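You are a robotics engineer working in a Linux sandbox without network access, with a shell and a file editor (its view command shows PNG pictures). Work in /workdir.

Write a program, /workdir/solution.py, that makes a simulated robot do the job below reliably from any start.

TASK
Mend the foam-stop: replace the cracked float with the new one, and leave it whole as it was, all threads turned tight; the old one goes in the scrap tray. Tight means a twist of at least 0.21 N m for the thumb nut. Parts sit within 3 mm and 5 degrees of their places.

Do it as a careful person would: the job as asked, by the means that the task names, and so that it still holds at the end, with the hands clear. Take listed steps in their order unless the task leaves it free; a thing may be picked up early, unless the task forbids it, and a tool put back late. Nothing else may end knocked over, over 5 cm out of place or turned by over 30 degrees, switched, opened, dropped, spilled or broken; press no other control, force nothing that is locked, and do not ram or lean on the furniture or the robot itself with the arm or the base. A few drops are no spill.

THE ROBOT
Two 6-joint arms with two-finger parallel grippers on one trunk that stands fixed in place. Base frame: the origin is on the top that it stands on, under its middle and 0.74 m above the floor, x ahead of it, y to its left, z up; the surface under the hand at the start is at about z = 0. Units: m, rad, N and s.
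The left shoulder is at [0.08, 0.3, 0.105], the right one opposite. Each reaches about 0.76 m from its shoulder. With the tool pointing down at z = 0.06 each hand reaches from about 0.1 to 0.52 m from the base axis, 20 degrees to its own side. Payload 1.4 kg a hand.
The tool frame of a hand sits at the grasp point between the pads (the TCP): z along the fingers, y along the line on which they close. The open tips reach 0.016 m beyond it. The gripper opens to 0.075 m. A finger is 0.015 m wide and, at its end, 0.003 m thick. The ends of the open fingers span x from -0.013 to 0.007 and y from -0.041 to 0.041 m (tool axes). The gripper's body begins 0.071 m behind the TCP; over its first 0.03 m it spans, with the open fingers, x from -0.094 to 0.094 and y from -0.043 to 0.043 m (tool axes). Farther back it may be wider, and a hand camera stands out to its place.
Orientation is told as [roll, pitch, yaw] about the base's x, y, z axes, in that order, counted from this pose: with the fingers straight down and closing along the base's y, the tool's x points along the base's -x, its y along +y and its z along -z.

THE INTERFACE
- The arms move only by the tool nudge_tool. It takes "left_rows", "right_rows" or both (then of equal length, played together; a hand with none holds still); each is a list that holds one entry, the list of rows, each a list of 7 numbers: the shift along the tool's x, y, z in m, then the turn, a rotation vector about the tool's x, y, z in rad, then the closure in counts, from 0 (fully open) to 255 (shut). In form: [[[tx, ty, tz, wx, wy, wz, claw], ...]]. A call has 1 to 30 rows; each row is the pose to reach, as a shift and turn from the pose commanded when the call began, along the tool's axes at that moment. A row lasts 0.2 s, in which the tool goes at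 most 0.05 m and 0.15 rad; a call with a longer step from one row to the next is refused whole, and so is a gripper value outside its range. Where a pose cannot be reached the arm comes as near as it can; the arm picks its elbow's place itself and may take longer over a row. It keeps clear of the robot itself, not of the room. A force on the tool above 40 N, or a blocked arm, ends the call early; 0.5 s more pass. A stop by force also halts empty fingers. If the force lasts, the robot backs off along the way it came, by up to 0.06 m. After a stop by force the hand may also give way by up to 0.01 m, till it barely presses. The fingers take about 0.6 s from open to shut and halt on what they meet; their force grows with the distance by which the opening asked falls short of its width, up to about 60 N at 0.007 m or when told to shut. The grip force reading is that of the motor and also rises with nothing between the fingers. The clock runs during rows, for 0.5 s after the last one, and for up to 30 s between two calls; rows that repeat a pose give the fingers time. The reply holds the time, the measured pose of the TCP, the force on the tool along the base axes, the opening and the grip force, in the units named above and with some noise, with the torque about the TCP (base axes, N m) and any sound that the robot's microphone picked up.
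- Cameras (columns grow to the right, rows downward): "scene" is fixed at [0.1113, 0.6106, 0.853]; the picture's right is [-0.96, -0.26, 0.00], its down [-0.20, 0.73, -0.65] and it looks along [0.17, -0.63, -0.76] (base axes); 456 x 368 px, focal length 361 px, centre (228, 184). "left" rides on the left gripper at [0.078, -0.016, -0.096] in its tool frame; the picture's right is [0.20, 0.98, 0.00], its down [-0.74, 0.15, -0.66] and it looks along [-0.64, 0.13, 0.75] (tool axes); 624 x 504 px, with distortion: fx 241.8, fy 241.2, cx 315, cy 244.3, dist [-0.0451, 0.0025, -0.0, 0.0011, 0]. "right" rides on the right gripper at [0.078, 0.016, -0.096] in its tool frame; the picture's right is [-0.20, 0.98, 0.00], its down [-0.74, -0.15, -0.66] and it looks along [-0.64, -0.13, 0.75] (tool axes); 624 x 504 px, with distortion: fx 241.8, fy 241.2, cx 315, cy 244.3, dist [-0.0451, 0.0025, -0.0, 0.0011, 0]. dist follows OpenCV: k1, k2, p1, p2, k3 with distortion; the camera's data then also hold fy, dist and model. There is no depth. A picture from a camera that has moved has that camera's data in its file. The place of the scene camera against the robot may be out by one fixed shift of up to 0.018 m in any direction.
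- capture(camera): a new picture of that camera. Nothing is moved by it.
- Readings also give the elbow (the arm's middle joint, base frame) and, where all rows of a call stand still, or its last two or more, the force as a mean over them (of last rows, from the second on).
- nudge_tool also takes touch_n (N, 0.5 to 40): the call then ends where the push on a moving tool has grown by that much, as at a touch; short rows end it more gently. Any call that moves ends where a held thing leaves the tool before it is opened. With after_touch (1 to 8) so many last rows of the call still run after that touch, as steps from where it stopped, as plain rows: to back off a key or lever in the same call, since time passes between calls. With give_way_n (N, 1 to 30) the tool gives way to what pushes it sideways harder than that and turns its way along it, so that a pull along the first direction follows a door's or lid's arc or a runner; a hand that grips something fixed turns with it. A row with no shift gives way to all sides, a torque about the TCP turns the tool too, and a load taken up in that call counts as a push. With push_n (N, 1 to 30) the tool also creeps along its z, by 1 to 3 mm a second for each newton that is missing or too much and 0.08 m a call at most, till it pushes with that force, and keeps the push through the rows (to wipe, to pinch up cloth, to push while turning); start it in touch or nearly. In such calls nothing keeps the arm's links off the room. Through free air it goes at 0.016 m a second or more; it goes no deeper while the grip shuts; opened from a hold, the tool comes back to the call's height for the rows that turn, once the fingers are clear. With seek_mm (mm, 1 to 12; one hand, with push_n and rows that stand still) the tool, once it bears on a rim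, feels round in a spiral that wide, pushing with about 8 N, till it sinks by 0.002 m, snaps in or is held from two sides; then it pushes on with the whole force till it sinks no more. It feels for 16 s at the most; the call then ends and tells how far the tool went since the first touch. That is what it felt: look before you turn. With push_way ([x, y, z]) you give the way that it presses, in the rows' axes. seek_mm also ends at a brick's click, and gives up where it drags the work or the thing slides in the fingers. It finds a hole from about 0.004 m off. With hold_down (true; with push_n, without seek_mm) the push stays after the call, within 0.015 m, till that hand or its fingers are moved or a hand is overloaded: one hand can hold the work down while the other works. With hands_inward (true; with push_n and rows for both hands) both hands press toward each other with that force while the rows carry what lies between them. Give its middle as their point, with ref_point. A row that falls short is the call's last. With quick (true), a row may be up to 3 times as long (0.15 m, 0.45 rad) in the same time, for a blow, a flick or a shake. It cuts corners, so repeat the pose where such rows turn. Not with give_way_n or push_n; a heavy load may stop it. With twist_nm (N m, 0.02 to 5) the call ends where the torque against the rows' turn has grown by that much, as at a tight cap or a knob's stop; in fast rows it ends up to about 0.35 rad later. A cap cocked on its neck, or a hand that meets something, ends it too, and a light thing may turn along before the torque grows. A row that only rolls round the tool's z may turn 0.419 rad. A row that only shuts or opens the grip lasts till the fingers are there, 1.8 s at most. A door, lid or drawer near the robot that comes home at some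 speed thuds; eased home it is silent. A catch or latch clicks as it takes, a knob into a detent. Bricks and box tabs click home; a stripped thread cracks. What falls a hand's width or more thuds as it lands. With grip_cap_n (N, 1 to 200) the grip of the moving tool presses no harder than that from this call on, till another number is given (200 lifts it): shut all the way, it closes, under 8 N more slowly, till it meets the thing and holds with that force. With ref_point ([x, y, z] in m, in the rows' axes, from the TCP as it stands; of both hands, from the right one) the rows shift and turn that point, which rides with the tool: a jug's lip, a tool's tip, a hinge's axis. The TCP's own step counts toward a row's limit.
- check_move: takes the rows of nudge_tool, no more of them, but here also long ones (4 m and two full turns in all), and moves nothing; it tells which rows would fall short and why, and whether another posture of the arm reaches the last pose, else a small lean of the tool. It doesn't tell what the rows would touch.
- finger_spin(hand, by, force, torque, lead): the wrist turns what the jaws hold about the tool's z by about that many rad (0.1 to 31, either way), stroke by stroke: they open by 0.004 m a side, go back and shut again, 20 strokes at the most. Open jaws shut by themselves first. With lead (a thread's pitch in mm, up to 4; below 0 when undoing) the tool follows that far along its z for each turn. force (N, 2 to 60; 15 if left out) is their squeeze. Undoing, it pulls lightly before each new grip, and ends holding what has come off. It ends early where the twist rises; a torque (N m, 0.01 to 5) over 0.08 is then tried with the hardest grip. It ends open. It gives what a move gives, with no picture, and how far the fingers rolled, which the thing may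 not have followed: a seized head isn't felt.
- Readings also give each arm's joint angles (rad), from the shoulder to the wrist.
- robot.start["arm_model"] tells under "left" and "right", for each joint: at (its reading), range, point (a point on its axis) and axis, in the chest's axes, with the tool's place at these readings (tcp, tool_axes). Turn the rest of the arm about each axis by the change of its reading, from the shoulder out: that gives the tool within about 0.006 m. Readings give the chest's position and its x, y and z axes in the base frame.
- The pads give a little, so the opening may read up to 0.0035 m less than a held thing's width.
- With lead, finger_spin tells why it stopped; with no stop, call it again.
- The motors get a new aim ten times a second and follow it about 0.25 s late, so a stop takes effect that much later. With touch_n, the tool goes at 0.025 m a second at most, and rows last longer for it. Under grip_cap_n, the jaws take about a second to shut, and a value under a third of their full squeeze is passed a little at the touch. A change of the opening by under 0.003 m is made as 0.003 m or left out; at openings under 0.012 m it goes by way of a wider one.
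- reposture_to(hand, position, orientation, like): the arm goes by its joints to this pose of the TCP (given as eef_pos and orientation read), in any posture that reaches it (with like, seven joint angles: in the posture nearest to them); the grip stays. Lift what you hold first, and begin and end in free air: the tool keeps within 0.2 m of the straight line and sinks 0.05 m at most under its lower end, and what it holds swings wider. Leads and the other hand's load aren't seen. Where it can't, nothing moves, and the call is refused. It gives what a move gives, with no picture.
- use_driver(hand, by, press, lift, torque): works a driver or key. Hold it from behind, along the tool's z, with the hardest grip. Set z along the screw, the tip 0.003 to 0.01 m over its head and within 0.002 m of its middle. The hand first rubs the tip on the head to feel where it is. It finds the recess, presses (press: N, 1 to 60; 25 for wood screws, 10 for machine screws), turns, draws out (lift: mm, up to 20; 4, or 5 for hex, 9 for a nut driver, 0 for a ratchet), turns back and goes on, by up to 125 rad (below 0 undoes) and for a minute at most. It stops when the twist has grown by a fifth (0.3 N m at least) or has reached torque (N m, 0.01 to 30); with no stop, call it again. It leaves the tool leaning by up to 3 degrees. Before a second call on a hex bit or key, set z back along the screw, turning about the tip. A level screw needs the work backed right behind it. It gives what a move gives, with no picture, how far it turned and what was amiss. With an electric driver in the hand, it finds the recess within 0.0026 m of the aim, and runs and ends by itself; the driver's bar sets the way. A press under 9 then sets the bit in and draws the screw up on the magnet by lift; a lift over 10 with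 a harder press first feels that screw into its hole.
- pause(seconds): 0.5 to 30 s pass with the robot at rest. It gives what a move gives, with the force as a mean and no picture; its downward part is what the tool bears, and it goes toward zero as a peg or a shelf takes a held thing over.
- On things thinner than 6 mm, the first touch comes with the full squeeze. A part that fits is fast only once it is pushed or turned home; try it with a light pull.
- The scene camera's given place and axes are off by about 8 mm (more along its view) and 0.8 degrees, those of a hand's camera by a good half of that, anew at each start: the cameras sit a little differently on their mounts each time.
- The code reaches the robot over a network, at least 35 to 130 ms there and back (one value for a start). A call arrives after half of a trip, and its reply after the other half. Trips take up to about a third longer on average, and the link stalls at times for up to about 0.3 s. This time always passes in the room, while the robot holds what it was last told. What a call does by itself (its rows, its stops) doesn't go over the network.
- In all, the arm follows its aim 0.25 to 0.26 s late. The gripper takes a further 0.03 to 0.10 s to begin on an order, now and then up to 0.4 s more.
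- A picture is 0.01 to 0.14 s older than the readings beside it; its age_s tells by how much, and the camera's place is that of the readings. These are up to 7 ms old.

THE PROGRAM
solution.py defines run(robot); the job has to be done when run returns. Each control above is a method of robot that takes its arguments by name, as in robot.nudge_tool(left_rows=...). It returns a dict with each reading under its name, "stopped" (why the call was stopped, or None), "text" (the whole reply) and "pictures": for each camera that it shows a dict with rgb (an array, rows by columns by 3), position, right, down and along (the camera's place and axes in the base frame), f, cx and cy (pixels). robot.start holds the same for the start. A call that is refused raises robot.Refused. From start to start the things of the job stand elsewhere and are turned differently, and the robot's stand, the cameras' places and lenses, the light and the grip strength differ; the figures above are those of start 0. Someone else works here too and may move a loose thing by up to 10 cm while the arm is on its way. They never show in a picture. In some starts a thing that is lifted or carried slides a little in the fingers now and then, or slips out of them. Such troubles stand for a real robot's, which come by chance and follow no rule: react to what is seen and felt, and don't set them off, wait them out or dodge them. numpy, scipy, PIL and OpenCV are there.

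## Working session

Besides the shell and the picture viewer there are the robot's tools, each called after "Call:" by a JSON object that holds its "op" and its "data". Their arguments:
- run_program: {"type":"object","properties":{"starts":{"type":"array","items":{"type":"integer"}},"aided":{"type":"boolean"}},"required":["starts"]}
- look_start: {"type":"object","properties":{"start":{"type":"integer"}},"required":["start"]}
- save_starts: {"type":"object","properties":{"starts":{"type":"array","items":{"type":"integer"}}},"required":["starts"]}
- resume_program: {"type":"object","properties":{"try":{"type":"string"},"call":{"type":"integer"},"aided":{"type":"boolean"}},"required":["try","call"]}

Start 0 reads:
t: 0.0
left_eef_pos: [0.3961, 0.297, 0.1104]
left_orientation: [-0.003, 0.028, 0.002]
left_force: [0.5, -1.0, 0.5]
left_moment: [0.02, 0.01, -0.01]
left_opening: 0.075
left_grasp_force: 0.0
left_joint angles: [0.005, 0.45, 0.0, 1.335, 1.386, 1.567, 0.007]
left_elbow: [0.195, 0.2992, 0.3428]
right_eef_pos: [0.3973, -0.2965, 0.1185]
right_orientation: [0.005, 0.035, 0.0]
right_force: [-0.7, 0.2, 0.3]
right_moment: [0.01, -0.02, 0.0]
right_opening: 0.075
right_grasp_force: 0.1
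right_joint angles: [0.007, 0.464, 0.0, 1.285, 1.429, 1.566, 0.007]
right_elbow: [0.1978, -0.2989, 0.341]
chest position: [-0.0001, -0.0, 0.105]
chest axes: [[1.0, 0.0, 0.0], [0.0, 1.0, 0.0], [0.0, 0.0, 1.0]]
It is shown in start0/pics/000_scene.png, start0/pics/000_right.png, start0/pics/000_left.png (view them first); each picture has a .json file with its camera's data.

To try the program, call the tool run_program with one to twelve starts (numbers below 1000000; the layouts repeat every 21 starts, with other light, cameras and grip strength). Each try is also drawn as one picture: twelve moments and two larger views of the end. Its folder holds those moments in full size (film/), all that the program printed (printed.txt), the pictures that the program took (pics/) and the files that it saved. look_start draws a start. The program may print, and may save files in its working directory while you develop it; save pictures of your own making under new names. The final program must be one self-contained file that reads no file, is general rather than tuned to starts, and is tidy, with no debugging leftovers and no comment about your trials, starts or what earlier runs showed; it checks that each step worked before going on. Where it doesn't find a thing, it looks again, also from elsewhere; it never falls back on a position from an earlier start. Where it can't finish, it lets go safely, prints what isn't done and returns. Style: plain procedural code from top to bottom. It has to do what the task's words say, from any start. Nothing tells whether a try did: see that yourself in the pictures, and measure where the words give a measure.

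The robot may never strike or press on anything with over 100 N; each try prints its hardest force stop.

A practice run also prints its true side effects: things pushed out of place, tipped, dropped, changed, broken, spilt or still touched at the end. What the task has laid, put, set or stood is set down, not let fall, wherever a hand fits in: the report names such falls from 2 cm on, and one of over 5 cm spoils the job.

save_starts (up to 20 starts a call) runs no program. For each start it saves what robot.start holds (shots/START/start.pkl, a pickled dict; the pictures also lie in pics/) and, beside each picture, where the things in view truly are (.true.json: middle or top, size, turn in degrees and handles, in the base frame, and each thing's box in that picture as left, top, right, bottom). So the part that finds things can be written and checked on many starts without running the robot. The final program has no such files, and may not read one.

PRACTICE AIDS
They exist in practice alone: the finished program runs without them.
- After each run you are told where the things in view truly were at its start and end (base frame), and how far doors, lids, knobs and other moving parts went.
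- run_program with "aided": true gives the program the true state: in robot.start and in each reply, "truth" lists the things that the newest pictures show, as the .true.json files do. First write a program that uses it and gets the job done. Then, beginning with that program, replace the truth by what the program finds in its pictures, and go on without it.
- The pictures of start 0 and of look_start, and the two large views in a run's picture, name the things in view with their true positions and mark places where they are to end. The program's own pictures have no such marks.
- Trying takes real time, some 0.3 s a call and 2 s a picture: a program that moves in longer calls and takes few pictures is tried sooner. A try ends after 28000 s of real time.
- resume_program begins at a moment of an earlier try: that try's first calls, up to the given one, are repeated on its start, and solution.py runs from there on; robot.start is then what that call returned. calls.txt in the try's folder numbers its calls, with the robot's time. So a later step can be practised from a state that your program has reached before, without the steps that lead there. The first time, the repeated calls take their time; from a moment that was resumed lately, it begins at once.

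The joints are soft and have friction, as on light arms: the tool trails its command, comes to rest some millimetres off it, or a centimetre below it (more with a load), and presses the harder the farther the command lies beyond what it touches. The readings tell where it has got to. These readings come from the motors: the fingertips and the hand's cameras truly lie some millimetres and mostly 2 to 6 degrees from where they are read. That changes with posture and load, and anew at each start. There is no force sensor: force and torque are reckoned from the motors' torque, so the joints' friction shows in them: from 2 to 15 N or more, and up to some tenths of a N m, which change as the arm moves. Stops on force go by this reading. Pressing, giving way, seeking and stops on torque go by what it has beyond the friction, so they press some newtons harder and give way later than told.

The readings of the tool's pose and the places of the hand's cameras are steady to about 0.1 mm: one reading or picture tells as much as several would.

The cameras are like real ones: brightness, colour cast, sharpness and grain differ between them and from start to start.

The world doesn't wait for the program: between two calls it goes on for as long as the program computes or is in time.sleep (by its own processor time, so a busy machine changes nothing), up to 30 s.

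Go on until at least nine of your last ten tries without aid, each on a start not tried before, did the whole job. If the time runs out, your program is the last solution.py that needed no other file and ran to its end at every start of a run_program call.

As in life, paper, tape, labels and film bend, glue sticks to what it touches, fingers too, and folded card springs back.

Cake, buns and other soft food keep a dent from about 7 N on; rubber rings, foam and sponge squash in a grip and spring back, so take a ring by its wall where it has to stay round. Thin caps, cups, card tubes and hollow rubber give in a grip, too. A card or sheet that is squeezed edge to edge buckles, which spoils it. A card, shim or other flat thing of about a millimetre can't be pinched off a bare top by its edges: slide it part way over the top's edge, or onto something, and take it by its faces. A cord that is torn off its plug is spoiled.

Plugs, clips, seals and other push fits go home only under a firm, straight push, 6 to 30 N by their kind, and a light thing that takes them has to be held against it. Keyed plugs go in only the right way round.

```bash
cd /workdir; ls -laR . | head -50; cat start0/pics/*.json; nproc; python3 -V
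```

```text
.:
total 16
drwxr-xr-x  4 agent agent 4096 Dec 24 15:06 .
drwxr-xr-x 22 root  root  4096 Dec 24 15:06 ..
drwxr-xr-x  2 agent agent 4096 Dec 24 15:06 pics
drwxr-xr-x  3 agent agent 4096 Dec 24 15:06 start0

./pics:
total 8
drwxr-xr-x 2 agent agent 4096 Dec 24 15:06 .
drwxr-xr-x 4 agent agent 4096 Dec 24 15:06 ..

./start0:
total 12
drwxr-xr-x 3 agent agent 4096 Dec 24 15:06 .
drwxr-xr-x 4 agent agent 4096 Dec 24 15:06 ..
drwxr-xr-x 2 agent agent 4096 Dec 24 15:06 pics

./start0/pics:
total 1048
drwxr-xr-x 2 agent agent   4096 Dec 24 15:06 .
drwxr-xr-x 3 agent agent   4096 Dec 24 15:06 ..
-rw-r--r-- 1 agent agent    273 Jan  1  1970 000_left.json
-rw-r--r-- 1 agent agent 449137 Jan  1  1970 000_left.png
-rw-r--r-- 1 agent agent    276 Jan  1  1970 000_right.json
-rw-r--r-- 1 agent agent 334460 Jan  1  1970 000_right.png
-rw-r--r-- 1 agent agent    196 Jan  1  1970 000_scene.json
-rw-r--r-- 1 agent agent 264653 Jan  1  1970 000_scene.png
{"position": [0.3197, 0.2811, 0.2087], "right": [-0.2022, 0.9794, 0.001], "down": [0.7568, 0.1555, 0.6349], "along": [0.6217, 0.1291, -0.7725], "f": 241.8, "cx": 315.0, "cy": 244.3, "fy": 241.2, "dist": [-0.0451, 0.0025, -0.0, 0.0011, 0], "model": "radial", "age_s": 0.026}{"position": [0.3227, -0.2813, 0.2172], "right": [0.2036, 0.979, -0.0025], "down": [0.7612, -0.1567, 0.6293], "along": [0.6157, -0.1301, -0.7771], "f": 241.8, "cx": 315.0, "cy": 244.3, "fy": 241.2, "dist": [-0.0451, 0.0025, -0.0, 0.0011, 0], "model": "radial", "age_s": 0.024}{"position": [0.1113, 0.6106, 0.853], "right": [-0.965, -0.2624, 0.0], "down": [-0.1989, 0.7316, -0.652], "along": [0.1711, -0.6292, -0.7582], "f": 360.8, "cx": 228.0, "cy": 184.0, "age_s": 0.033}2
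Python 3.13.15
```

View /workdir/start0/pics/000_scene.png

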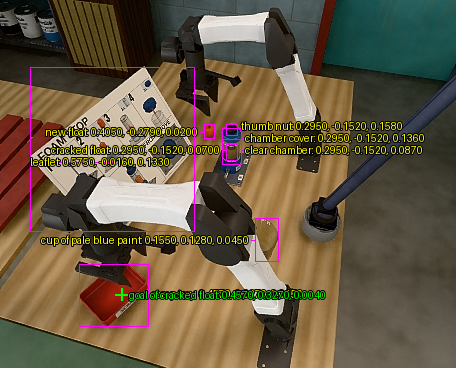

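View /workdir/start0/pics/000_right.png

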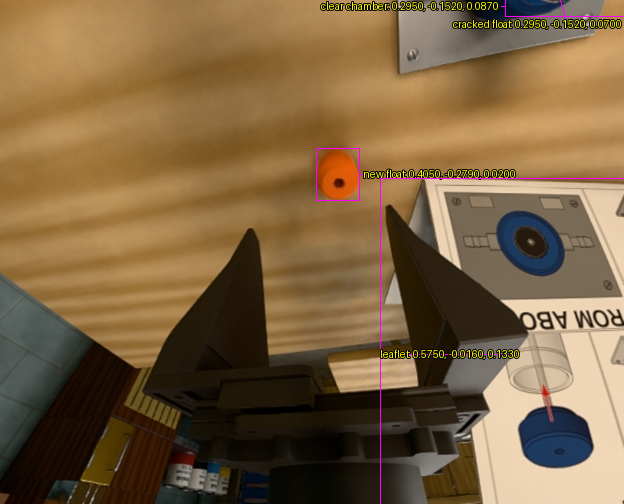

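View /workdir/start0/pics/000_left.png

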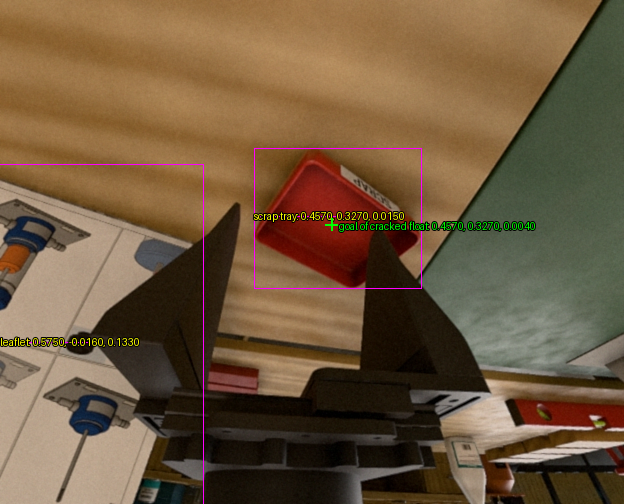

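Call:
{"op": "save_starts", "data": {"starts": [0,1,2,3,4,5,6,7,8,9,10,11,12,13,14,15,16,17,18,19]}}

```text
shots/0: start.pkl, pics/000_scene.true.json, pics/000_right.true.json, pics/000_left.true.json
shots/1: start.pkl, pics/000_scene.true.json, pics/000_right.true.json, pics/000_left.true.json
shots/2: start.pkl, pics/000_scene.true.json, pics/000_right.true.json, pics/000_left.true.json
shots/3: start.pkl, pics/000_scene.true.json, pics/000_right.true.json, pics/000_left.true.json
shots/4: start.pkl, pics/000_scene.true.json, pics/000_right.true.json, pics/000_left.true.json
shots/5: start.pkl, pics/000_scene.true.json, pics/000_right.true.json, pics/000_left.true.json
shots/6: start.pkl, pics/000_scene.true.json, pics/000_right.true.json, pics/000_left.true.json
shots/7: start.pkl, pics/000_scene.true.json, pics/000_right.true.json, pics/000_left.true.json
shots/8: start.pkl, pics/000_scene.true.json, pics/000_right.true.json, pics/000_left.true.json
shots/9: start.pkl, pics/000_scene.true.json, pics/000_right.true.json, pics/000_left.true.json
shots/10: start.pkl, pics/000_scene.true.json, pics/000_right.true.json, pics/000_left.true.json
shots/11: start.pkl, pics/000_scene.true.json, pics/000_right.true.json, pics/000_left.true.json
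shots/12: start.pkl, pics/000_scene.true.json, pics/000_right.true.json, pics/000_left.true.json
shots/13: start.pkl, pics/000_scene.true.json, pics/000_right.true.json, pics/000_left.true.json
shots/14: start.pkl, pics/000_scene.true.json, pics/000_right.true.json, pics/000_left.true.json
shots/15: start.pkl, pics/000_scene.true.json, pics/000_right.true.json, pics/000_left.true.json
shots/16: start.pkl, pics/000_scene.true.json, pics/000_right.true.json, pics/000_left.true.json
shots/17: start.pkl, pics/000_scene.true.json, pics/000_right.true.json, pics/000_left.true.json
shots/18: start.pkl, pics/000_scene.true.json, pics/000_right.true.json, pics/000_left.true.json
shots/19: start.pkl, pics/000_scene.true.json, pics/000_right.true.json, pics/000_left.true.json
```

```bash
cd /workdir; ls -R shots | head -40; cat shots/0/pics/*.true.json
```

```text
shots:
0
1
10
11
12
13
14
15
16
17
18
19
2
3
4
5
6
7
8
9

shots/0:
pics
start.pkl

shots/0/pics:
000_left.json
000_left.png
000_left.true.json
000_right.json
000_right.png
000_right.true.json
000_scene.json
000_scene.png
000_scene.true.json

shots/1:
pics
start.pkl
{"time_s": 0.0, "things": [{"name": "new float", "centre": [0.405, -0.279, 0.02], "size": [0.033, 0.033, 0.04], "yaw": 111.0, "tilt": 0, "foot_top_z": [0.0, 0.04]}, {"name": "clear chamber", "centre": [0.295, -0.152, 0.087], "size": [0.053, 0.053, 0.09], "yaw": -90.0, "tilt": 0, "foot_top_z": [0.042, 0.132]}, {"name": "chamber cover", "centre": [0.295, -0.152, 0.136], "size": [0.056, 0.056, 0.023], "yaw": -90.0, "tilt": 0, "foot_top_z": [0.125, 0.148]}, {"name": "thumb nut", "centre": [0.295, -0.152, 0.158], "size": [0.032, 0.032, 0.02], "yaw": -90.0, "tilt": 0, "foot_top_z": [0.148, 0.168]}, {"name": "cracked float", "centre": [0.295, -0.152, 0.07], "size":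 [0.033, 0.033, 0.04], "yaw": -90.0, "tilt": 0, "foot_top_z": [0.05, 0.09]}, {"name": "scrap tray", "top": [0.457, 0.327, 0.004], "size": [0.124, 0.094], "yaw": -115.0}, {"name": "scrap tray", "centre": [0.457, 0.327, 0.015], "size": [0.13, 0.1, 0.03], "yaw": -115.0, "tilt": 0, "foot_top_z": [0.0, 0.03], "box": [254, 148, 421, 288]}, {"name": "cup of pale blue paint", "centre": [0.155, 0.128, 0.045], "size": [0.1, 0.1, 0.09], "yaw": -78.0, "tilt": 0, "foot_top_z": [0.0, 0.09]}, {"name": "leaflet", "centre": [0.575, -0.016, 0.133], "size": [0.42, 0.193, 0.265], "yaw": -103.0, "tilt": 0, "foot_top_z": [0.0, 0.265], "box": [-23, 164, 203, 525]}]}{"time_s": 0.0, "things": [{"name": "new float", "centre": [0.405, -0.279, 0.02], "size": [0.033, 0.033, 0.04], "yaw": 111.0, "tilt": 0, "foot_top_z": [0.0, 0.04], "box": [316, 148, 359, 200]}, {"name": "clear chamber", "centre": [0.295, -0.152, 0.087], "size": [0.053, 0.053, 0.09], "yaw": -90.0, "tilt": 0, "foot_top_z": [0.042, 0.132], "box": [505, -32, 646, 16]}, {"name": "chamber cover", "centre": [0.295, -0.152, 0.136], "size": [0.056, 0.056, 0.023], "yaw": -90.0, "tilt": 0, "foot_top_z": [0.125, 0.148]}, {"name": "thumb nut", "centre": [0.295, -0.152, 0.158], "size": [0.032, 0.032, 0.02], "yaw": -90.0, "tilt": 0, "foot_top_z": [0.148, 0.168]}, {"name": "cracked float", "centre": [0.295, -0.152, 0.07], "size": [0.033, 0.033, 0.04], "yaw": -90.0, "tilt": 0, "foot_top_z": [0.05, 0.09], "box": [554, -28, 576, -22]}, {"name": "scrap tray", "top": [0.457, 0.327, 0.004], "size": [0.124, 0.094], "yaw": -115.0}, {"name": "scrap tray", "centre": [0.457, 0.327, 0.015], "size": [0.13, 0.1, 0.03], "yaw": -115.0, "tilt": 0, "foot_top_z": [0.0, 0.03]}, {"name": "cup of pale blue paint", "centre": [0.155, 0.128, 0.045], "size": [0.1, 0.1, 0.09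], "yaw": -78.0, "tilt": 0, "foot_top_z": [0.0, 0.09]}, {"name": "leaflet", "centre": [0.575, -0.016, 0.133], "size": [0.42, 0.193, 0.265], "yaw": -103.0, "tilt": 0, "foot_top_z": [0.0, 0.265], "box": [380, 178, 658, 527]}]}{"time_s": 0.0, "things": [{"name": "new float", "centre": [0.405, -0.279, 0.02], "size": [0.033, 0.033, 0.04], "yaw": 111.0, "tilt": 0, "foot_top_z": [0.0, 0.04], "box": [204, 124, 214, 138]}, {"name": "clear chamber", "centre": [0.295, -0.152, 0.087], "size": [0.053, 0.053, 0.09], "yaw": -90.0, "tilt": 0, "foot_top_z": [0.042, 0.132], "box": [222, 139, 241, 164]}, {"name": "chamber cover", "centre": [0.295, -0.152, 0.136], "size": [0.056, 0.056, 0.023], "yaw": -90.0, "tilt": 0, "foot_top_z": [0.125, 0.148], "box": [222, 128, 241, 143]}, {"name": "thumb nut", "centre": [0.295, -0.152, 0.158], "size": [0.032, 0.032, 0.02], "yaw": -90.0, "tilt": 0, "foot_top_z": [0.148, 0.168], "box": [226, 124, 237, 135]}, {"name": "cracked float", "centre": [0.295, -0.152, 0.07], "size": [0.033, 0.033, 0.04], "yaw": -90.0, "tilt": 0, "foot_top_z": [0.05, 0.09], "box": [226, 144, 237, 160]}, {"name": "scrap tray", "top": [0.457, 0.327, 0.004], "size": [0.124, 0.094], "yaw": -115.0}, {"name": "scrap tray", "centre": [0.457, 0.327, 0.015], "size": [0.13, 0.1, 0.03], "yaw": -115.0, "tilt": 0, "foot_top_z": [0.0, 0.03], "box": [79, 264, 148, 326]}, {"name": "cup of pale blue paint", "centre": [0.155, 0.128, 0.045], "size": [0.1, 0.1, 0.09], "yaw": -78.0, "tilt": 0, "foot_top_z": [0.0, 0.09], "box": [255, 218, 278, 261]}, {"name": "leaflet", "centre": [0.575, -0.016, 0.133], "size": [0.42, 0.193, 0.265], "yaw": -103.0, "tilt": 0, "foot_top_z": [0.0, 0.265], "box": [30, 67, 194, 231]}]}
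```

```bash
cd /workdir; cat > /tmp/a.py <<'E'
import json,pickle,numpy as np
from PIL import Image
for s in range(20):
    t=json.load(open(f'shots/{s}/pics/000_scene.true.json'))
    d=pickle.load(open(f'shots/{s}/start.pkl','rb'))
    print('---',s, d['left_eef_pos'],d['right_eef_pos'], np.round(d['pictures']['scene']['position'],2))
    for x in t['things']:
        print('   ',x['name'],x.get('centre',x.get('top')),x['size'],x['yaw'])
print(d.keys()); print(d['arm_model']); print(d['text'])
ims=[Image.open(f'shots/{s}/pics/000_scene.png') for s in range(20)]
print([i.size for i in ims])
for k in range(2):
    W=Image.new('RGB',(456*4,368*3))
    for i,im in enumerate(ims[k*12:k*12+12]): W.paste(im,((i%4)*456,(i//4)*368))
    W.save(f'/tmp/sc{k}.png')
E
python3 /tmp/a.py
```

```text
--- 0 [0.3961, 0.297, 0.1104] [0.3973, -0.2965, 0.1185] [0.11 0.61 0.85]
    new float [0.405, -0.279, 0.02] [0.033, 0.033, 0.04] 111.0
    clear chamber [0.295, -0.152, 0.087] [0.053, 0.053, 0.09] -90.0
    chamber cover [0.295, -0.152, 0.136] [0.056, 0.056, 0.023] -90.0
    thumb nut [0.295, -0.152, 0.158] [0.032, 0.032, 0.02] -90.0
    cracked float [0.295, -0.152, 0.07] [0.033, 0.033, 0.04] -90.0
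    scrap tray [0.457, 0.327, 0.004] [0.124, 0.094] -115.0
    scrap tray [0.457, 0.327, 0.015] [0.13, 0.1, 0.03] -115.0
    cup of pale blue paint [0.155, 0.128, 0.045] [0.1, 0.1, 0.09] -78.0
    leaflet [0.575, -0.016, 0.133] [0.42, 0.193, 0.265] -103.0
--- 1 [0.3972, 0.2967, 0.1094] [0.3977, -0.2962, 0.1177] [-0.02  0.09  1.04]
    new float [0.24, -0.324, 0.02] [0.033, 0.033, 0.04] 42.0
    clear chamber [0.295, -0.102, 0.087] [0.053, 0.053, 0.09] -90.0
    chamber cover [0.295, -0.102, 0.136] [0.056, 0.056, 0.023] -90.0
    thumb nut [0.295, -0.102, 0.158] [0.032, 0.032, 0.02] -90.0
    cracked float [0.295, -0.102, 0.07] [0.033, 0.033, 0.04] -90.0
    scrap tray [0.379, 0.266, 0.004] [0.124, 0.094] -105.0
    scrap tray [0.379, 0.266, 0.015] [0.13, 0.1, 0.03] -105.0
    leaflet [0.533, -0.103, 0.133] [0.42, 0.193, 0.265] -88.0
    cup of pale blue paint [0.155, 0.178, 0.045] [0.1, 0.1, 0.09] -78.0
--- 2 [0.3986, 0.2967, 0.1067] [0.3985, -0.2968, 0.1168] [-0.26 -0.62  1.14]
    new float [0.363, -0.302, 0.02] [0.033, 0.033, 0.04] 174.0
    clear chamber [0.295, -0.152, 0.087] [0.053, 0.053, 0.09] -90.0
    chamber cover [0.295, -0.152, 0.136] [0.056, 0.056, 0.023] -90.0
    thumb nut [0.295, -0.152, 0.158] [0.032, 0.032, 0.02] -90.0
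    cracked float [0.295, -0.152, 0.07] [0.033, 0.033, 0.04] -90.0
    scrap tray [0.365, 0.315, 0.004] [0.124, 0.094] -61.0
    scrap tray [0.365, 0.315, 0.015] [0.13, 0.1, 0.03] -61.0
    leaflet [0.534, -0.163, 0.133] [0.42, 0.193, 0.265] -83.0
    cup of pale blue paint [0.155, 0.128, 0.045] [0.1, 0.1, 0.09] -78.0
--- 3 [0.3976, 0.2965, 0.1101] [0.397, -0.2967, 0.1182] [-0.09  0.04  1.07]
    new float [0.208, -0.21, 0.02] [0.033, 0.033, 0.04] 101.0
    clear chamber [0.295, -0.152, 0.087] [0.053, 0.053, 0.09] -90.0
    chamber cover [0.295, -0.152, 0.136] [0.056, 0.056, 0.023] -90.0
    thumb nut [0.295, -0.152, 0.158] [0.032, 0.032, 0.02] -90.0
    cracked float [0.295, -0.152, 0.07] [0.033, 0.033, 0.04] -90.0
    scrap tray [0.437, 0.336, 0.004] [0.124, 0.094] -76.0
    scrap tray [0.437, 0.336, 0.015] [0.13, 0.1, 0.03] -76.0
    leaflet [0.546, -0.156, 0.133] [0.42, 0.193, 0.265] -78.0
    cup of pale blue paint [0.155, 0.128, 0.045] [0.1, 0.1, 0.09] -78.0
--- 4 [0.3952, 0.2973, 0.1125] [0.3991, -0.2972, 0.1177] [-0.69  0.72  1.4 ]
    new float [0.3, -0.364, 0.02] [0.033, 0.033, 0.04] 73.0
    clear chamber [0.295, -0.152, 0.087] [0.053, 0.053, 0.09] -90.0
    chamber cover [0.295, -0.152, 0.136] [0.056, 0.056, 0.023] -90.0
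    thumb nut [0.295, -0.152, 0.158] [0.032, 0.032, 0.02] -90.0
    cracked float [0.295, -0.152, 0.07] [0.033, 0.033, 0.04] -90.0
    scrap tray [0.354, 0.353, 0.004] [0.124, 0.094] -92.0
    scrap tray [0.354, 0.353, 0.015] [0.13, 0.1, 0.03] -92.0
    leaflet [0.489, -0.011, 0.133] [0.42, 0.193, 0.265] -84.0
    cup of pale blue paint [0.155, 0.128, 0.045] [0.1, 0.1, 0.09] -78.0
--- 5 [0.3964, 0.2968, 0.1098] [0.3976, -0.2968, 0.1178] [-0.55  0.85  1.41]
    new float [0.282, -0.24, 0.02] [0.033, 0.033, 0.04] 80.0
    clear chamber [0.295, -0.102, 0.087] [0.053, 0.053, 0.09] -90.0
    chamber cover [0.295, -0.102, 0.136] [0.056, 0.056, 0.023] -90.0
    thumb nut [0.295, -0.102, 0.158] [0.032, 0.032, 0.02] -90.0
    cracked float [0.295, -0.102, 0.07] [0.033, 0.033, 0.04] -90.0
    scrap tray [0.431, 0.332, 0.004] [0.124, 0.094] -93.0
    scrap tray [0.431, 0.332, 0.015] [0.13, 0.1, 0.03] -93.0
    leaflet [0.573, -0.162, 0.133] [0.42, 0.193, 0.265] -82.0
    cup of pale blue paint [0.155, 0.178, 0.045] [0.1, 0.1, 0.09] -78.0
--- 6 [0.3981, 0.2967, 0.1088] [0.3968, -0.2969, 0.1187] [ 0.01 -0.11  1.02]
    new float [0.31, -0.034, 0.02] [0.033, 0.033, 0.04] -97.0
    clear chamber [0.295, -0.152, 0.087] [0.053, 0.053, 0.09] -90.0
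    chamber cover [0.295, -0.152, 0.136] [0.056, 0.056, 0.023] -90.0
    thumb nut [0.295, -0.152, 0.158] [0.032, 0.032, 0.02] -90.0
    cracked float [0.295, -0.152, 0.07] [0.033, 0.033, 0.04] -90.0
    scrap tray [0.425, 0.316, 0.004] [0.124, 0.094] -57.0
    scrap tray [0.425, 0.316, 0.015] [0.13, 0.1, 0.03] -57.0
    leaflet [0.558, -0.14, 0.133] [0.42, 0.193, 0.265] -100.0
    cup of pale blue paint [0.155, 0.128, 0.045] [0.1, 0.1, 0.09] -78.0
--- 7 [0.3968, 0.2961, 0.1097] [0.3973, -0.2968, 0.118] [-0.04 -0.28  1.1 ]
    new float [0.163, -0.421, 0.02] [0.033, 0.033, 0.04] -44.0
    clear chamber [0.295, -0.152, 0.087] [0.053, 0.053, 0.09] -90.0
    chamber cover [0.295, -0.152, 0.136] [0.056, 0.056, 0.023] -90.0
    thumb nut [0.295, -0.152, 0.158] [0.032, 0.032, 0.02] -90.0
    scrap tray [0.427, 0.248, 0.004] [0.124, 0.094] -110.0
    scrap tray [0.427, 0.248, 0.015] [0.13, 0.1, 0.03] -110.0
    leaflet [0.561, -0.25, 0.133] [0.42, 0.193, 0.265] -74.0
    cup of pale blue paint [0.155, 0.128, 0.045] [0.1, 0.1, 0.09] -78.0
--- 8 [0.3969, 0.2963, 0.1098] [0.3975, -0.2967, 0.1177] [-0.26  0.52  0.66]
    new float [0.234, -0.341, 0.02] [0.033, 0.033, 0.04] -135.0
    clear chamber [0.295, -0.152, 0.087] [0.053, 0.053, 0.09] -90.0
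    chamber cover [0.295, -0.152, 0.136] [0.056, 0.056, 0.023] -90.0
    thumb nut [0.295, -0.152, 0.158] [0.032, 0.032, 0.02] -90.0
    cracked float [0.295, -0.152, 0.07] [0.033, 0.033, 0.04] -90.0
    scrap tray [0.417, 0.241, 0.004] [0.124, 0.094] -61.0
    scrap tray [0.417, 0.241, 0.015] [0.13, 0.1, 0.03] -61.0
    leaflet [0.498, -0.121, 0.133] [0.42, 0.193, 0.265] -75.0
    cup of pale blue paint [0.155, 0.128, 0.045] [0.1, 0.1, 0.09] -78.0
--- 9 [0.3969, 0.2968, 0.1093] [0.3971, -0.2968, 0.1183] [-0.08 -0.03  0.99]
    new float [0.219, -0.28, 0.02] [0.033, 0.033, 0.04] -73.0
    clear chamber [0.295, -0.152, 0.087] [0.053, 0.053, 0.09] -90.0
    chamber cover [0.295, -0.152, 0.136] [0.056, 0.056, 0.023] -90.0
    thumb nut [0.295, -0.152, 0.158] [0.032, 0.032, 0.02] -90.0
    cracked float [0.295, -0.152, 0.07] [0.033, 0.033, 0.04] -90.0
    scrap tray [0.338, 0.245, 0.004] [0.124, 0.094] -70.0
    scrap tray [0.338, 0.245, 0.015] [0.13, 0.1, 0.03] -70.0
    cup of pale blue paint [0.155, 0.128, 0.045] [0.1, 0.1, 0.09] -78.0
    leaflet [0.564, -0.004, 0.133] [0.42, 0.193, 0.265] -90.0
--- 10 [0.3976, 0.2966, 0.1103] [0.3971, -0.2964, 0.1187] [0.02 0.1  1.06]
    new float [0.307, -0.311, 0.02] [0.033, 0.033, 0.04] 169.0
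    clear chamber [0.245, -0.152, 0.087] [0.053, 0.053, 0.09] -90.0
    chamber cover [0.245, -0.152, 0.136] [0.056, 0.056, 0.023] -90.0
    thumb nut [0.245, -0.152, 0.158] [0.032, 0.032, 0.02] -90.0
    cracked float [0.245, -0.152, 0.07] [0.033, 0.033, 0.04] -90.0
    scrap tray [0.36, 0.306, 0.004] [0.124, 0.094] -54.0
    scrap tray [0.36, 0.306, 0.015] [0.13, 0.1, 0.03] -54.0
    leaflet [0.53, -0.052, 0.133] [0.42, 0.193, 0.265] -94.0
    cup of pale blue paint [0.105, 0.128, 0.045] [0.1, 0.1, 0.09] -78.0
--- 11 [0.397, 0.2962, 0.1008] [0.3988, -0.2973, 0.1164] [-0.1  -0.05  1.33]
    new float [0.259, -0.266, 0.02] [0.033, 0.033, 0.04] 111.0
    clear chamber [0.295, -0.152, 0.087] [0.053, 0.053, 0.09] -90.0
    chamber cover [0.295, -0.152, 0.136] [0.056, 0.056, 0.023] -90.0
    thumb nut [0.295, -0.152, 0.158] [0.032, 0.032, 0.02] -90.0
    cracked float [0.295, -0.152, 0.07] [0.033, 0.033, 0.04] -90.0
    scrap tray [0.385, 0.231, 0.004] [0.124, 0.094] -109.0
    scrap tray [0.385, 0.231, 0.015] [0.13, 0.1, 0.03] -109.0
    cup of pale blue paint [0.155, 0.128, 0.045] [0.1, 0.1, 0.09] -78.0
    leaflet [0.614, -0.012, 0.133] [0.42, 0.193, 0.265] -92.0
--- 12 [0.3962, 0.2968, 0.11] [0.3974, -0.2966, 0.1184] [-0.03  0.16  1.07]
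    new float [0.183, -0.192, 0.02] [0.033, 0.033, 0.04] 146.0
    clear chamber [0.295, -0.152, 0.087] [0.053, 0.053, 0.09] -90.0
    chamber cover [0.295, -0.152, 0.136] [0.056, 0.056, 0.023] -90.0
    thumb nut [0.295, -0.152, 0.158] [0.032, 0.032, 0.02] -90.0
    cracked float [0.295, -0.152, 0.07] [0.033, 0.033, 0.04] -90.0
    scrap tray [0.366, 0.28, 0.004] [0.124, 0.094] -82.0
    scrap tray [0.366, 0.28, 0.015] [0.13, 0.1, 0.03] -82.0
    leaflet [0.54, -0.194, 0.133] [0.42, 0.193, 0.265] -94.0
    cup of pale blue paint [0.155, 0.128, 0.045] [0.1, 0.1, 0.09] -78.0
--- 13 [0.3974, 0.2966, 0.1164] [0.387, -0.2213, 0.1245] [-0.25 -0.13  1.37]
    new float [0.19, -0.186, 0.02] [0.033, 0.033, 0.04] 128.0
    clear chamber [0.295, -0.152, 0.087] [0.053, 0.053, 0.09] -90.0
    chamber cover [0.295, -0.152, 0.136] [0.056, 0.056, 0.023] -90.0
    thumb nut [0.295, -0.152, 0.158] [0.032, 0.032, 0.02] -90.0
    cracked float [0.295, -0.152, 0.07] [0.033, 0.033, 0.04] -90.0
    scrap tray [0.353, 0.297, 0.004] [0.124, 0.094] -88.0
    leaflet [0.491, -0.242, 0.133] [0.42, 0.193, 0.265] -101.0
    scrap tray [0.353, 0.297, 0.015] [0.13, 0.1, 0.03] -88.0
    cup of pale blue paint [0.155, 0.128, 0.045] [0.1, 0.1, 0.09] -78.0
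--- 14 [0.3973, 0.2965, 0.1098] [0.3975, -0.2972, 0.1179] [ 0.   -0.04  1.03]
    new float [0.35, -0.215, 0.02] [0.033, 0.033, 0.04] -96.0
    clear chamber [0.295, -0.102, 0.087] [0.053, 0.053, 0.09] -90.0
    chamber cover [0.295, -0.102, 0.136] [0.056, 0.056, 0.023] -90.0
    thumb nut [0.295, -0.102, 0.158] [0.032, 0.032, 0.02] -90.0
    cracked float [0.295, -0.102, 0.07] [0.033, 0.033, 0.04] -90.0
    scrap tray [0.36, 0.342, 0.004] [0.124, 0.094] -60.0
    scrap tray [0.36, 0.342, 0.015] [0.13, 0.1, 0.03] -60.0
    cup of pale blue paint [0.155, 0.178, 0.045] [0.1, 0.1, 0.09] -78.0
    leaflet [0.612, -0.028, 0.133] [0.42, 0.193, 0.265] -90.0
--- 15 [0.398, 0.2969, 0.1101] [0.3971, -0.2968, 0.1187] [-0.26  0.35  0.89]
    new float [0.331, -0.439, 0.02] [0.033, 0.033, 0.04] 148.0
    clear chamber [0.295, -0.152, 0.087] [0.053, 0.053, 0.09] -90.0
    chamber cover [0.295, -0.152, 0.136] [0.056, 0.056, 0.023] -90.0
    thumb nut [0.295, -0.152, 0.158] [0.032, 0.032, 0.02] -90.0
    cracked float [0.295, -0.152, 0.07] [0.033, 0.033, 0.04] -90.0
    scrap tray [0.461, 0.326, 0.004] [0.124, 0.094] -86.0
    scrap tray [0.461, 0.326, 0.015] [0.13, 0.1, 0.03] -86.0
    leaflet [0.544, -0.193, 0.133] [0.42, 0.193, 0.265] -77.0
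    cup of pale blue paint [0.155, 0.128, 0.045] [0.1, 0.1, 0.09] -78.0
--- 16 [0.398, 0.2962, 0.1163] [0.3061, -0.2974, 0.1243] [-0.57  0.9   1.36]
    new float [0.189, -0.253, 0.02] [0.033, 0.033, 0.04] -115.0
    clear chamber [0.245, -0.152, 0.087] [0.053, 0.053, 0.09] -90.0
    chamber cover [0.245, -0.152, 0.136] [0.056, 0.056, 0.023] -90.0
    thumb nut [0.245, -0.152, 0.158] [0.032, 0.032, 0.02] -90.0
    cracked float [0.245, -0.152, 0.07] [0.033, 0.033, 0.04] -90.0
    scrap tray [0.423, 0.302, 0.004] [0.124, 0.094] -96.0
    scrap tray [0.423, 0.302, 0.015] [0.13, 0.1, 0.03] -96.0
    leaflet [0.426, -0.248, 0.133] [0.42, 0.193, 0.265] -93.0
    cup of pale blue paint [0.105, 0.128, 0.045] [0.1, 0.1, 0.09] -78.0
--- 17 [0.3971, 0.2964, 0.1163] [0.306, -0.2975, 0.1247] [-0.16  0.59  0.8 ]
    new float [0.15, -0.16, 0.02] [0.033, 0.033, 0.04] 55.0
    clear chamber [0.245, -0.152, 0.087] [0.053, 0.053, 0.09] -90.0
    chamber cover [0.245, -0.152, 0.136] [0.056, 0.056, 0.023] -90.0
    thumb nut [0.245, -0.152, 0.158] [0.032, 0.032, 0.02] -90.0
    cracked float [0.245, -0.152, 0.07] [0.033, 0.033, 0.04] -90.0
    scrap tray [0.394, 0.315, 0.004] [0.124, 0.094] -52.0
    scrap tray [0.394, 0.315, 0.015] [0.13, 0.1, 0.03] -52.0
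    leaflet [0.448, -0.109, 0.133] [0.42, 0.193, 0.265] -89.0
    cup of pale blue paint [0.105, 0.128, 0.045] [0.1, 0.1, 0.09] -78.0
--- 18 [0.3979, 0.2974, 0.0999] [0.3966, -0.2972, 0.1236] [-0.04  0.05  1.  ]
    new float [0.283, -0.309, 0.02] [0.033, 0.033, 0.04] 85.0
    clear chamber [0.245, -0.152, 0.087] [0.053, 0.053, 0.09] -90.0
    chamber cover [0.245, -0.152, 0.136] [0.056, 0.056, 0.023] -90.0
    thumb nut [0.245, -0.152, 0.158] [0.032, 0.032, 0.02] -90.0
    cracked float [0.245, -0.152, 0.07] [0.033, 0.033, 0.04] -90.0
    scrap tray [0.326, 0.231, 0.004] [0.124, 0.094] -70.0
    scrap tray [0.326, 0.231, 0.015] [0.13, 0.1, 0.03] -70.0
    leaflet [0.542, -0.001, 0.133] [0.42, 0.193, 0.265] -92.0
    cup of pale blue paint [0.105, 0.128, 0.045] [0.1, 0.1, 0.09] -78.0
--- 19 [0.3984, 0.2966, 0.1092] [0.3966, -0.2966, 0.1183] [-0.34  0.47  1.2 ]
    new float [0.379, -0.423, 0.02] [0.033, 0.033, 0.04] 113.0
    clear chamber [0.295, -0.152, 0.087] [0.053, 0.053, 0.09] -90.0
    chamber cover [0.295, -0.152, 0.136] [0.056, 0.056, 0.023] -90.0
    thumb nut [0.295, -0.152, 0.158] [0.032, 0.032, 0.02] -90.0
    cracked float [0.295, -0.152, 0.07] [0.033, 0.033, 0.04] -90.0
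    scrap tray [0.489, 0.312, 0.004] [0.124, 0.094] -51.0
    scrap tray [0.489, 0.312, 0.015] [0.13, 0.1, 0.03] -51.0
    cup of pale blue paint [0.155, 0.128, 0.045] [0.1, 0.1, 0.09] -78.0
    leaflet [0.539, -0.023, 0.133] [0.42, 0.193, 0.265] -79.0
dict_keys(['stopped', 'text', 't', 'left_eef_pos', 'left_orientation', 'left_force', 'left_moment', 'left_opening', 'left_grasp_force', 'left_joint angles', 'left_elbow', 'right_eef_pos', 'right_orientation', 'right_force', 'right_moment', 'right_opening', 'right_grasp_force', 'right_joint angles', 'right_elbow', 'chest position', 'chest axes', 'pictures', 'arm_model'])
{'left': {'at': [0.00733, 0.45099, 0.0, 1.33675, 1.37427, 1.56573, 0.00716], 'range': [[-2.58309, 3.01942], [-1.53589, 2.05949], [0.0, 0.0], [0.03491, 3.05433], [-1.53589, 1.53589], [0.03491, 3.10669], [-2.05949, 2.05949]], 'point': [[0.06, 0.3, -0.0409], [0.08, 0.2998, 0.0], [0.08, 0.2998, 0.0], [0.1951, 0.299, 0.2376], [0.4472, 0.2972, 0.2435], [0.4852, 0.2969, 0.1687], [0.445, 0.297, 0.1342]], 'axis': [[0.0, 0.0, -1.0], [0.0073, 1.0, 0.0], [0.0, 0.0, 0.0], [0.0073, 1.0, 0.0], [0.0073, 1.0, 0.0], [0.9998, -0.0073, -0.0203], [0.0203, 0.0049, 0.9998]], 'slides': [False, False, False, False, False, False, False], 'tcp': [0.3983, 0.2964, 0.0042], 'tool_axes': [[-0.9998, 0.0002, 0.0203], [0.0001, 1.0, -0.0049], [-0.0203, -0.0049, -0.9998]]}, 'right': {'at': [0.00698, 0.46565, 0.0, 1.28282, 1.43292, 1.56556, 0.00646], 'range': [[-2.58309, 3.01942], [-1.53589, 2.05949], [0.0, 0.0], [0.03491, 3.05433], [-1.53589, 1.53589], [0.03491, 3.10669], [-2.05949, 2.05949]], 'point': [[0.06, -0.3, -0.0409], [0.08, -0.2998, 0.0], [0.08, -0.2998, 0.0], [0.1985, -0.299, 0.2359], [0.4503, -0.2973, 0.2517], [0.4868, -0.2971, 0.1762], [0.4459, -0.2971, 0.1425]], 'axis': [[0.0, 0.0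, 1.0], [-0.0069, 1.0, 0.0], [0.0, 0.0, 0.0], [-0.0069, 1.0, 0.0], [-0.0069, 1.0, 0.0], [-0.9992, -0.0069, 0.0397], [-0.0397, 0.005, -0.9992]], 'slides': [False, False, False, False, False, False, False], 'tcp': [0.3967, -0.2965, 0.0133], 'tool_axes': [[-0.9992, -0.0004, 0.0397], [-0.0002, 1.0, 0.005], [-0.0397, 0.005, -0.9992]]}}
t: 0.0
left_eef_pos: [0.3984, 0.2966, 0.1092]
left_orientation: [-0.005, 0.021, 0.0]
left_force: [0.6, 0.2, 0.3]
left_moment: [0.01, 0.01, 0.02]
left_opening: 0.075
left_grasp_force: 0.1
left_joint angles: [0.007, 0.45, 0.0, 1.337, 1.374, 1.566, 0.007]
left_elbow: [0.195, 0.299, 0.3431]
right_eef_pos: [0.3966, -0.2966, 0.1183]
right_orientation: [0.005, 0.04, 0.0]
right_force: [1.4, 0.1, -0.3]
right_moment: [-0.01, -0.02, 0.01]
right_opening: 0.075
right_grasp_force: 0.1
right_joint angles: [0.007, 0.466, 0.0, 1.283, 1.433, 1.566, 0.007]
right_elbow: [0.1991, -0.2989, 0.3412]
chest position: [0.0001, -0.0002, 0.1051]
chest axes: [[1.0, 0.0, 0.0], [0.0, 1.0, 0.0], [0.0, 0.0, 1.0]]
[(456, 368), (456, 368), (456, 368), (456, 368), (456, 368), (456, 368), (456, 368), (456, 368), (456, 368), (456, 368), (456, 368), (456, 368), (456, 368), (456, 368), (456, 368), (456, 368), (456, 368), (456, 368), (456, 368), (456, 368)]
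```

View /tmp/sc0.png

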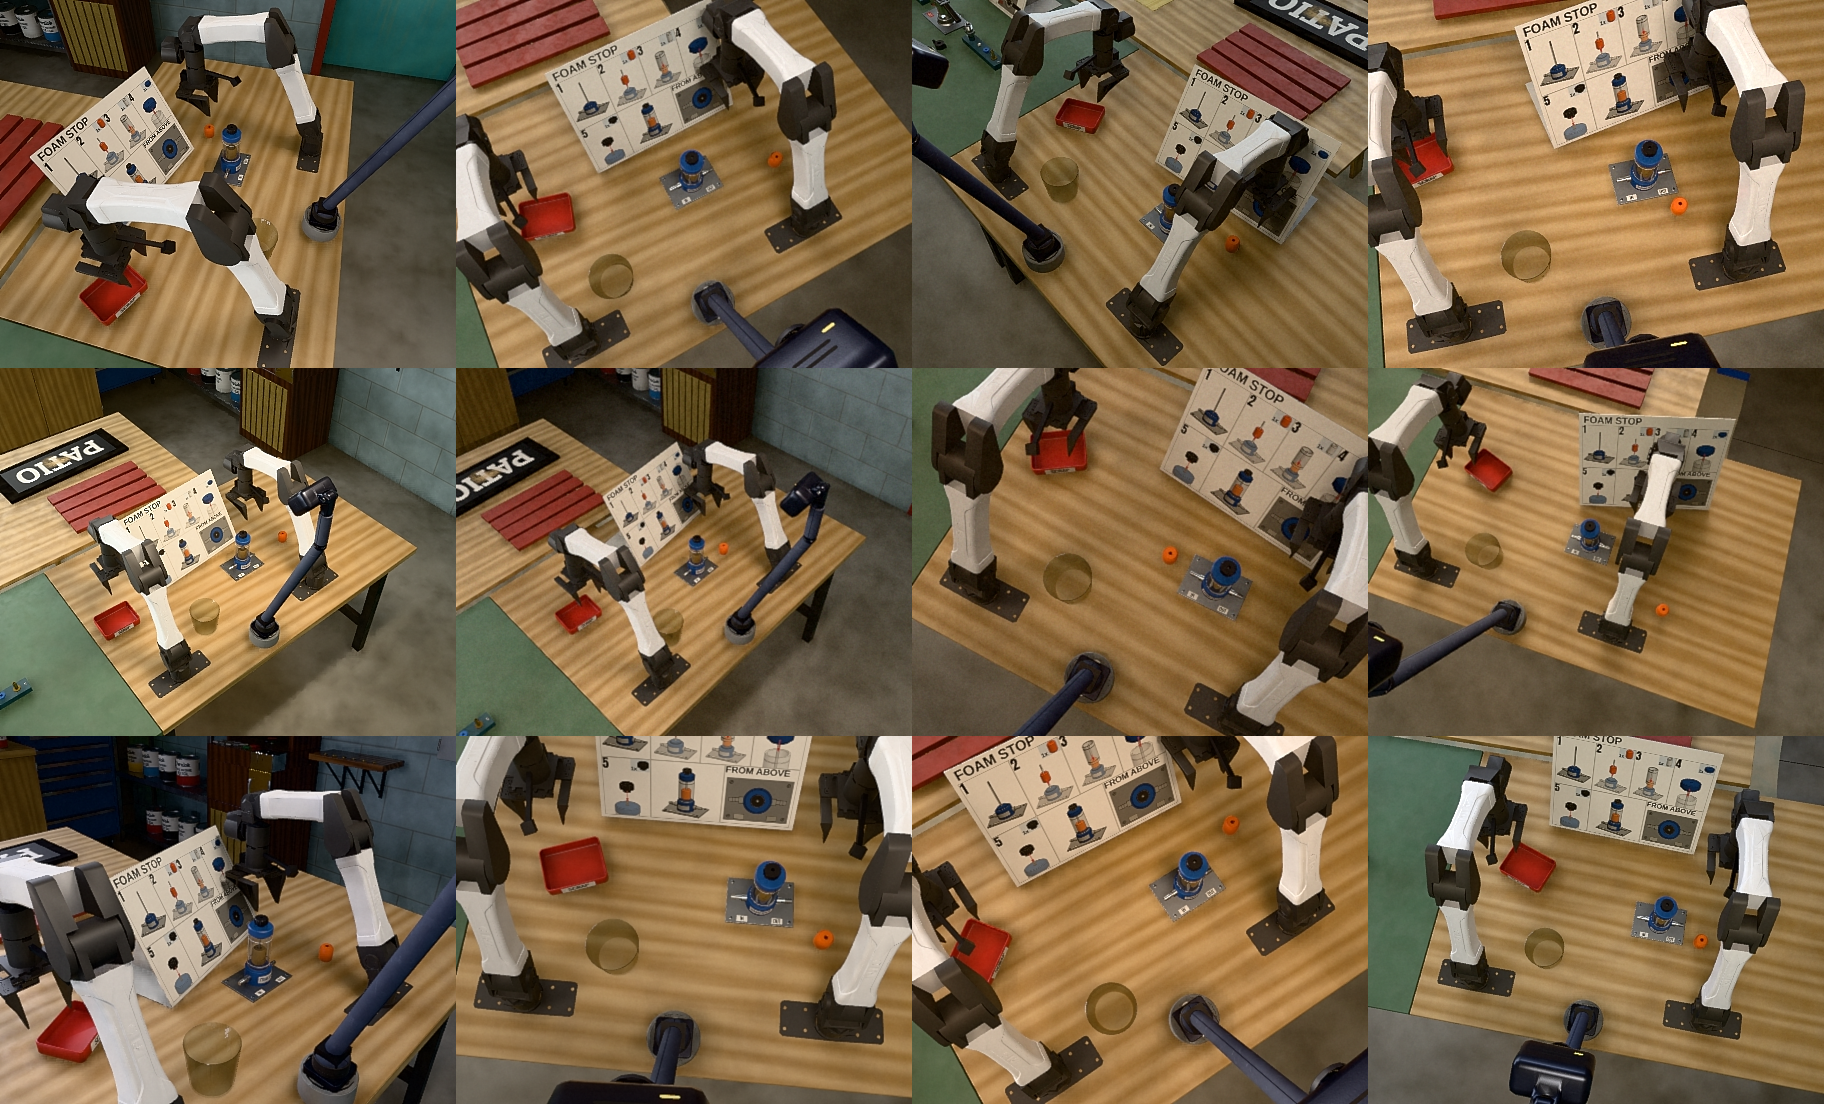

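```bash
cd /workdir; cat > /tmp/a.py <<'E'
from PIL import Image
for c in ['right','left']:
  ims=[Image.open(f'shots/{s}/pics/000_{c}.png') for s in range(20)]
  for k in range(2):
    W=Image.new('RGB',(468*4,378*3))
    for i,im in enumerate(ims[k*12:k*12+12]): W.paste(im.resize((468,378)),((i%4)*468,(i//4)*378))
    W.save(f'/tmp/{c}{k}.png')
E
python3 /tmp/a.py
```

```text
(no output)
```

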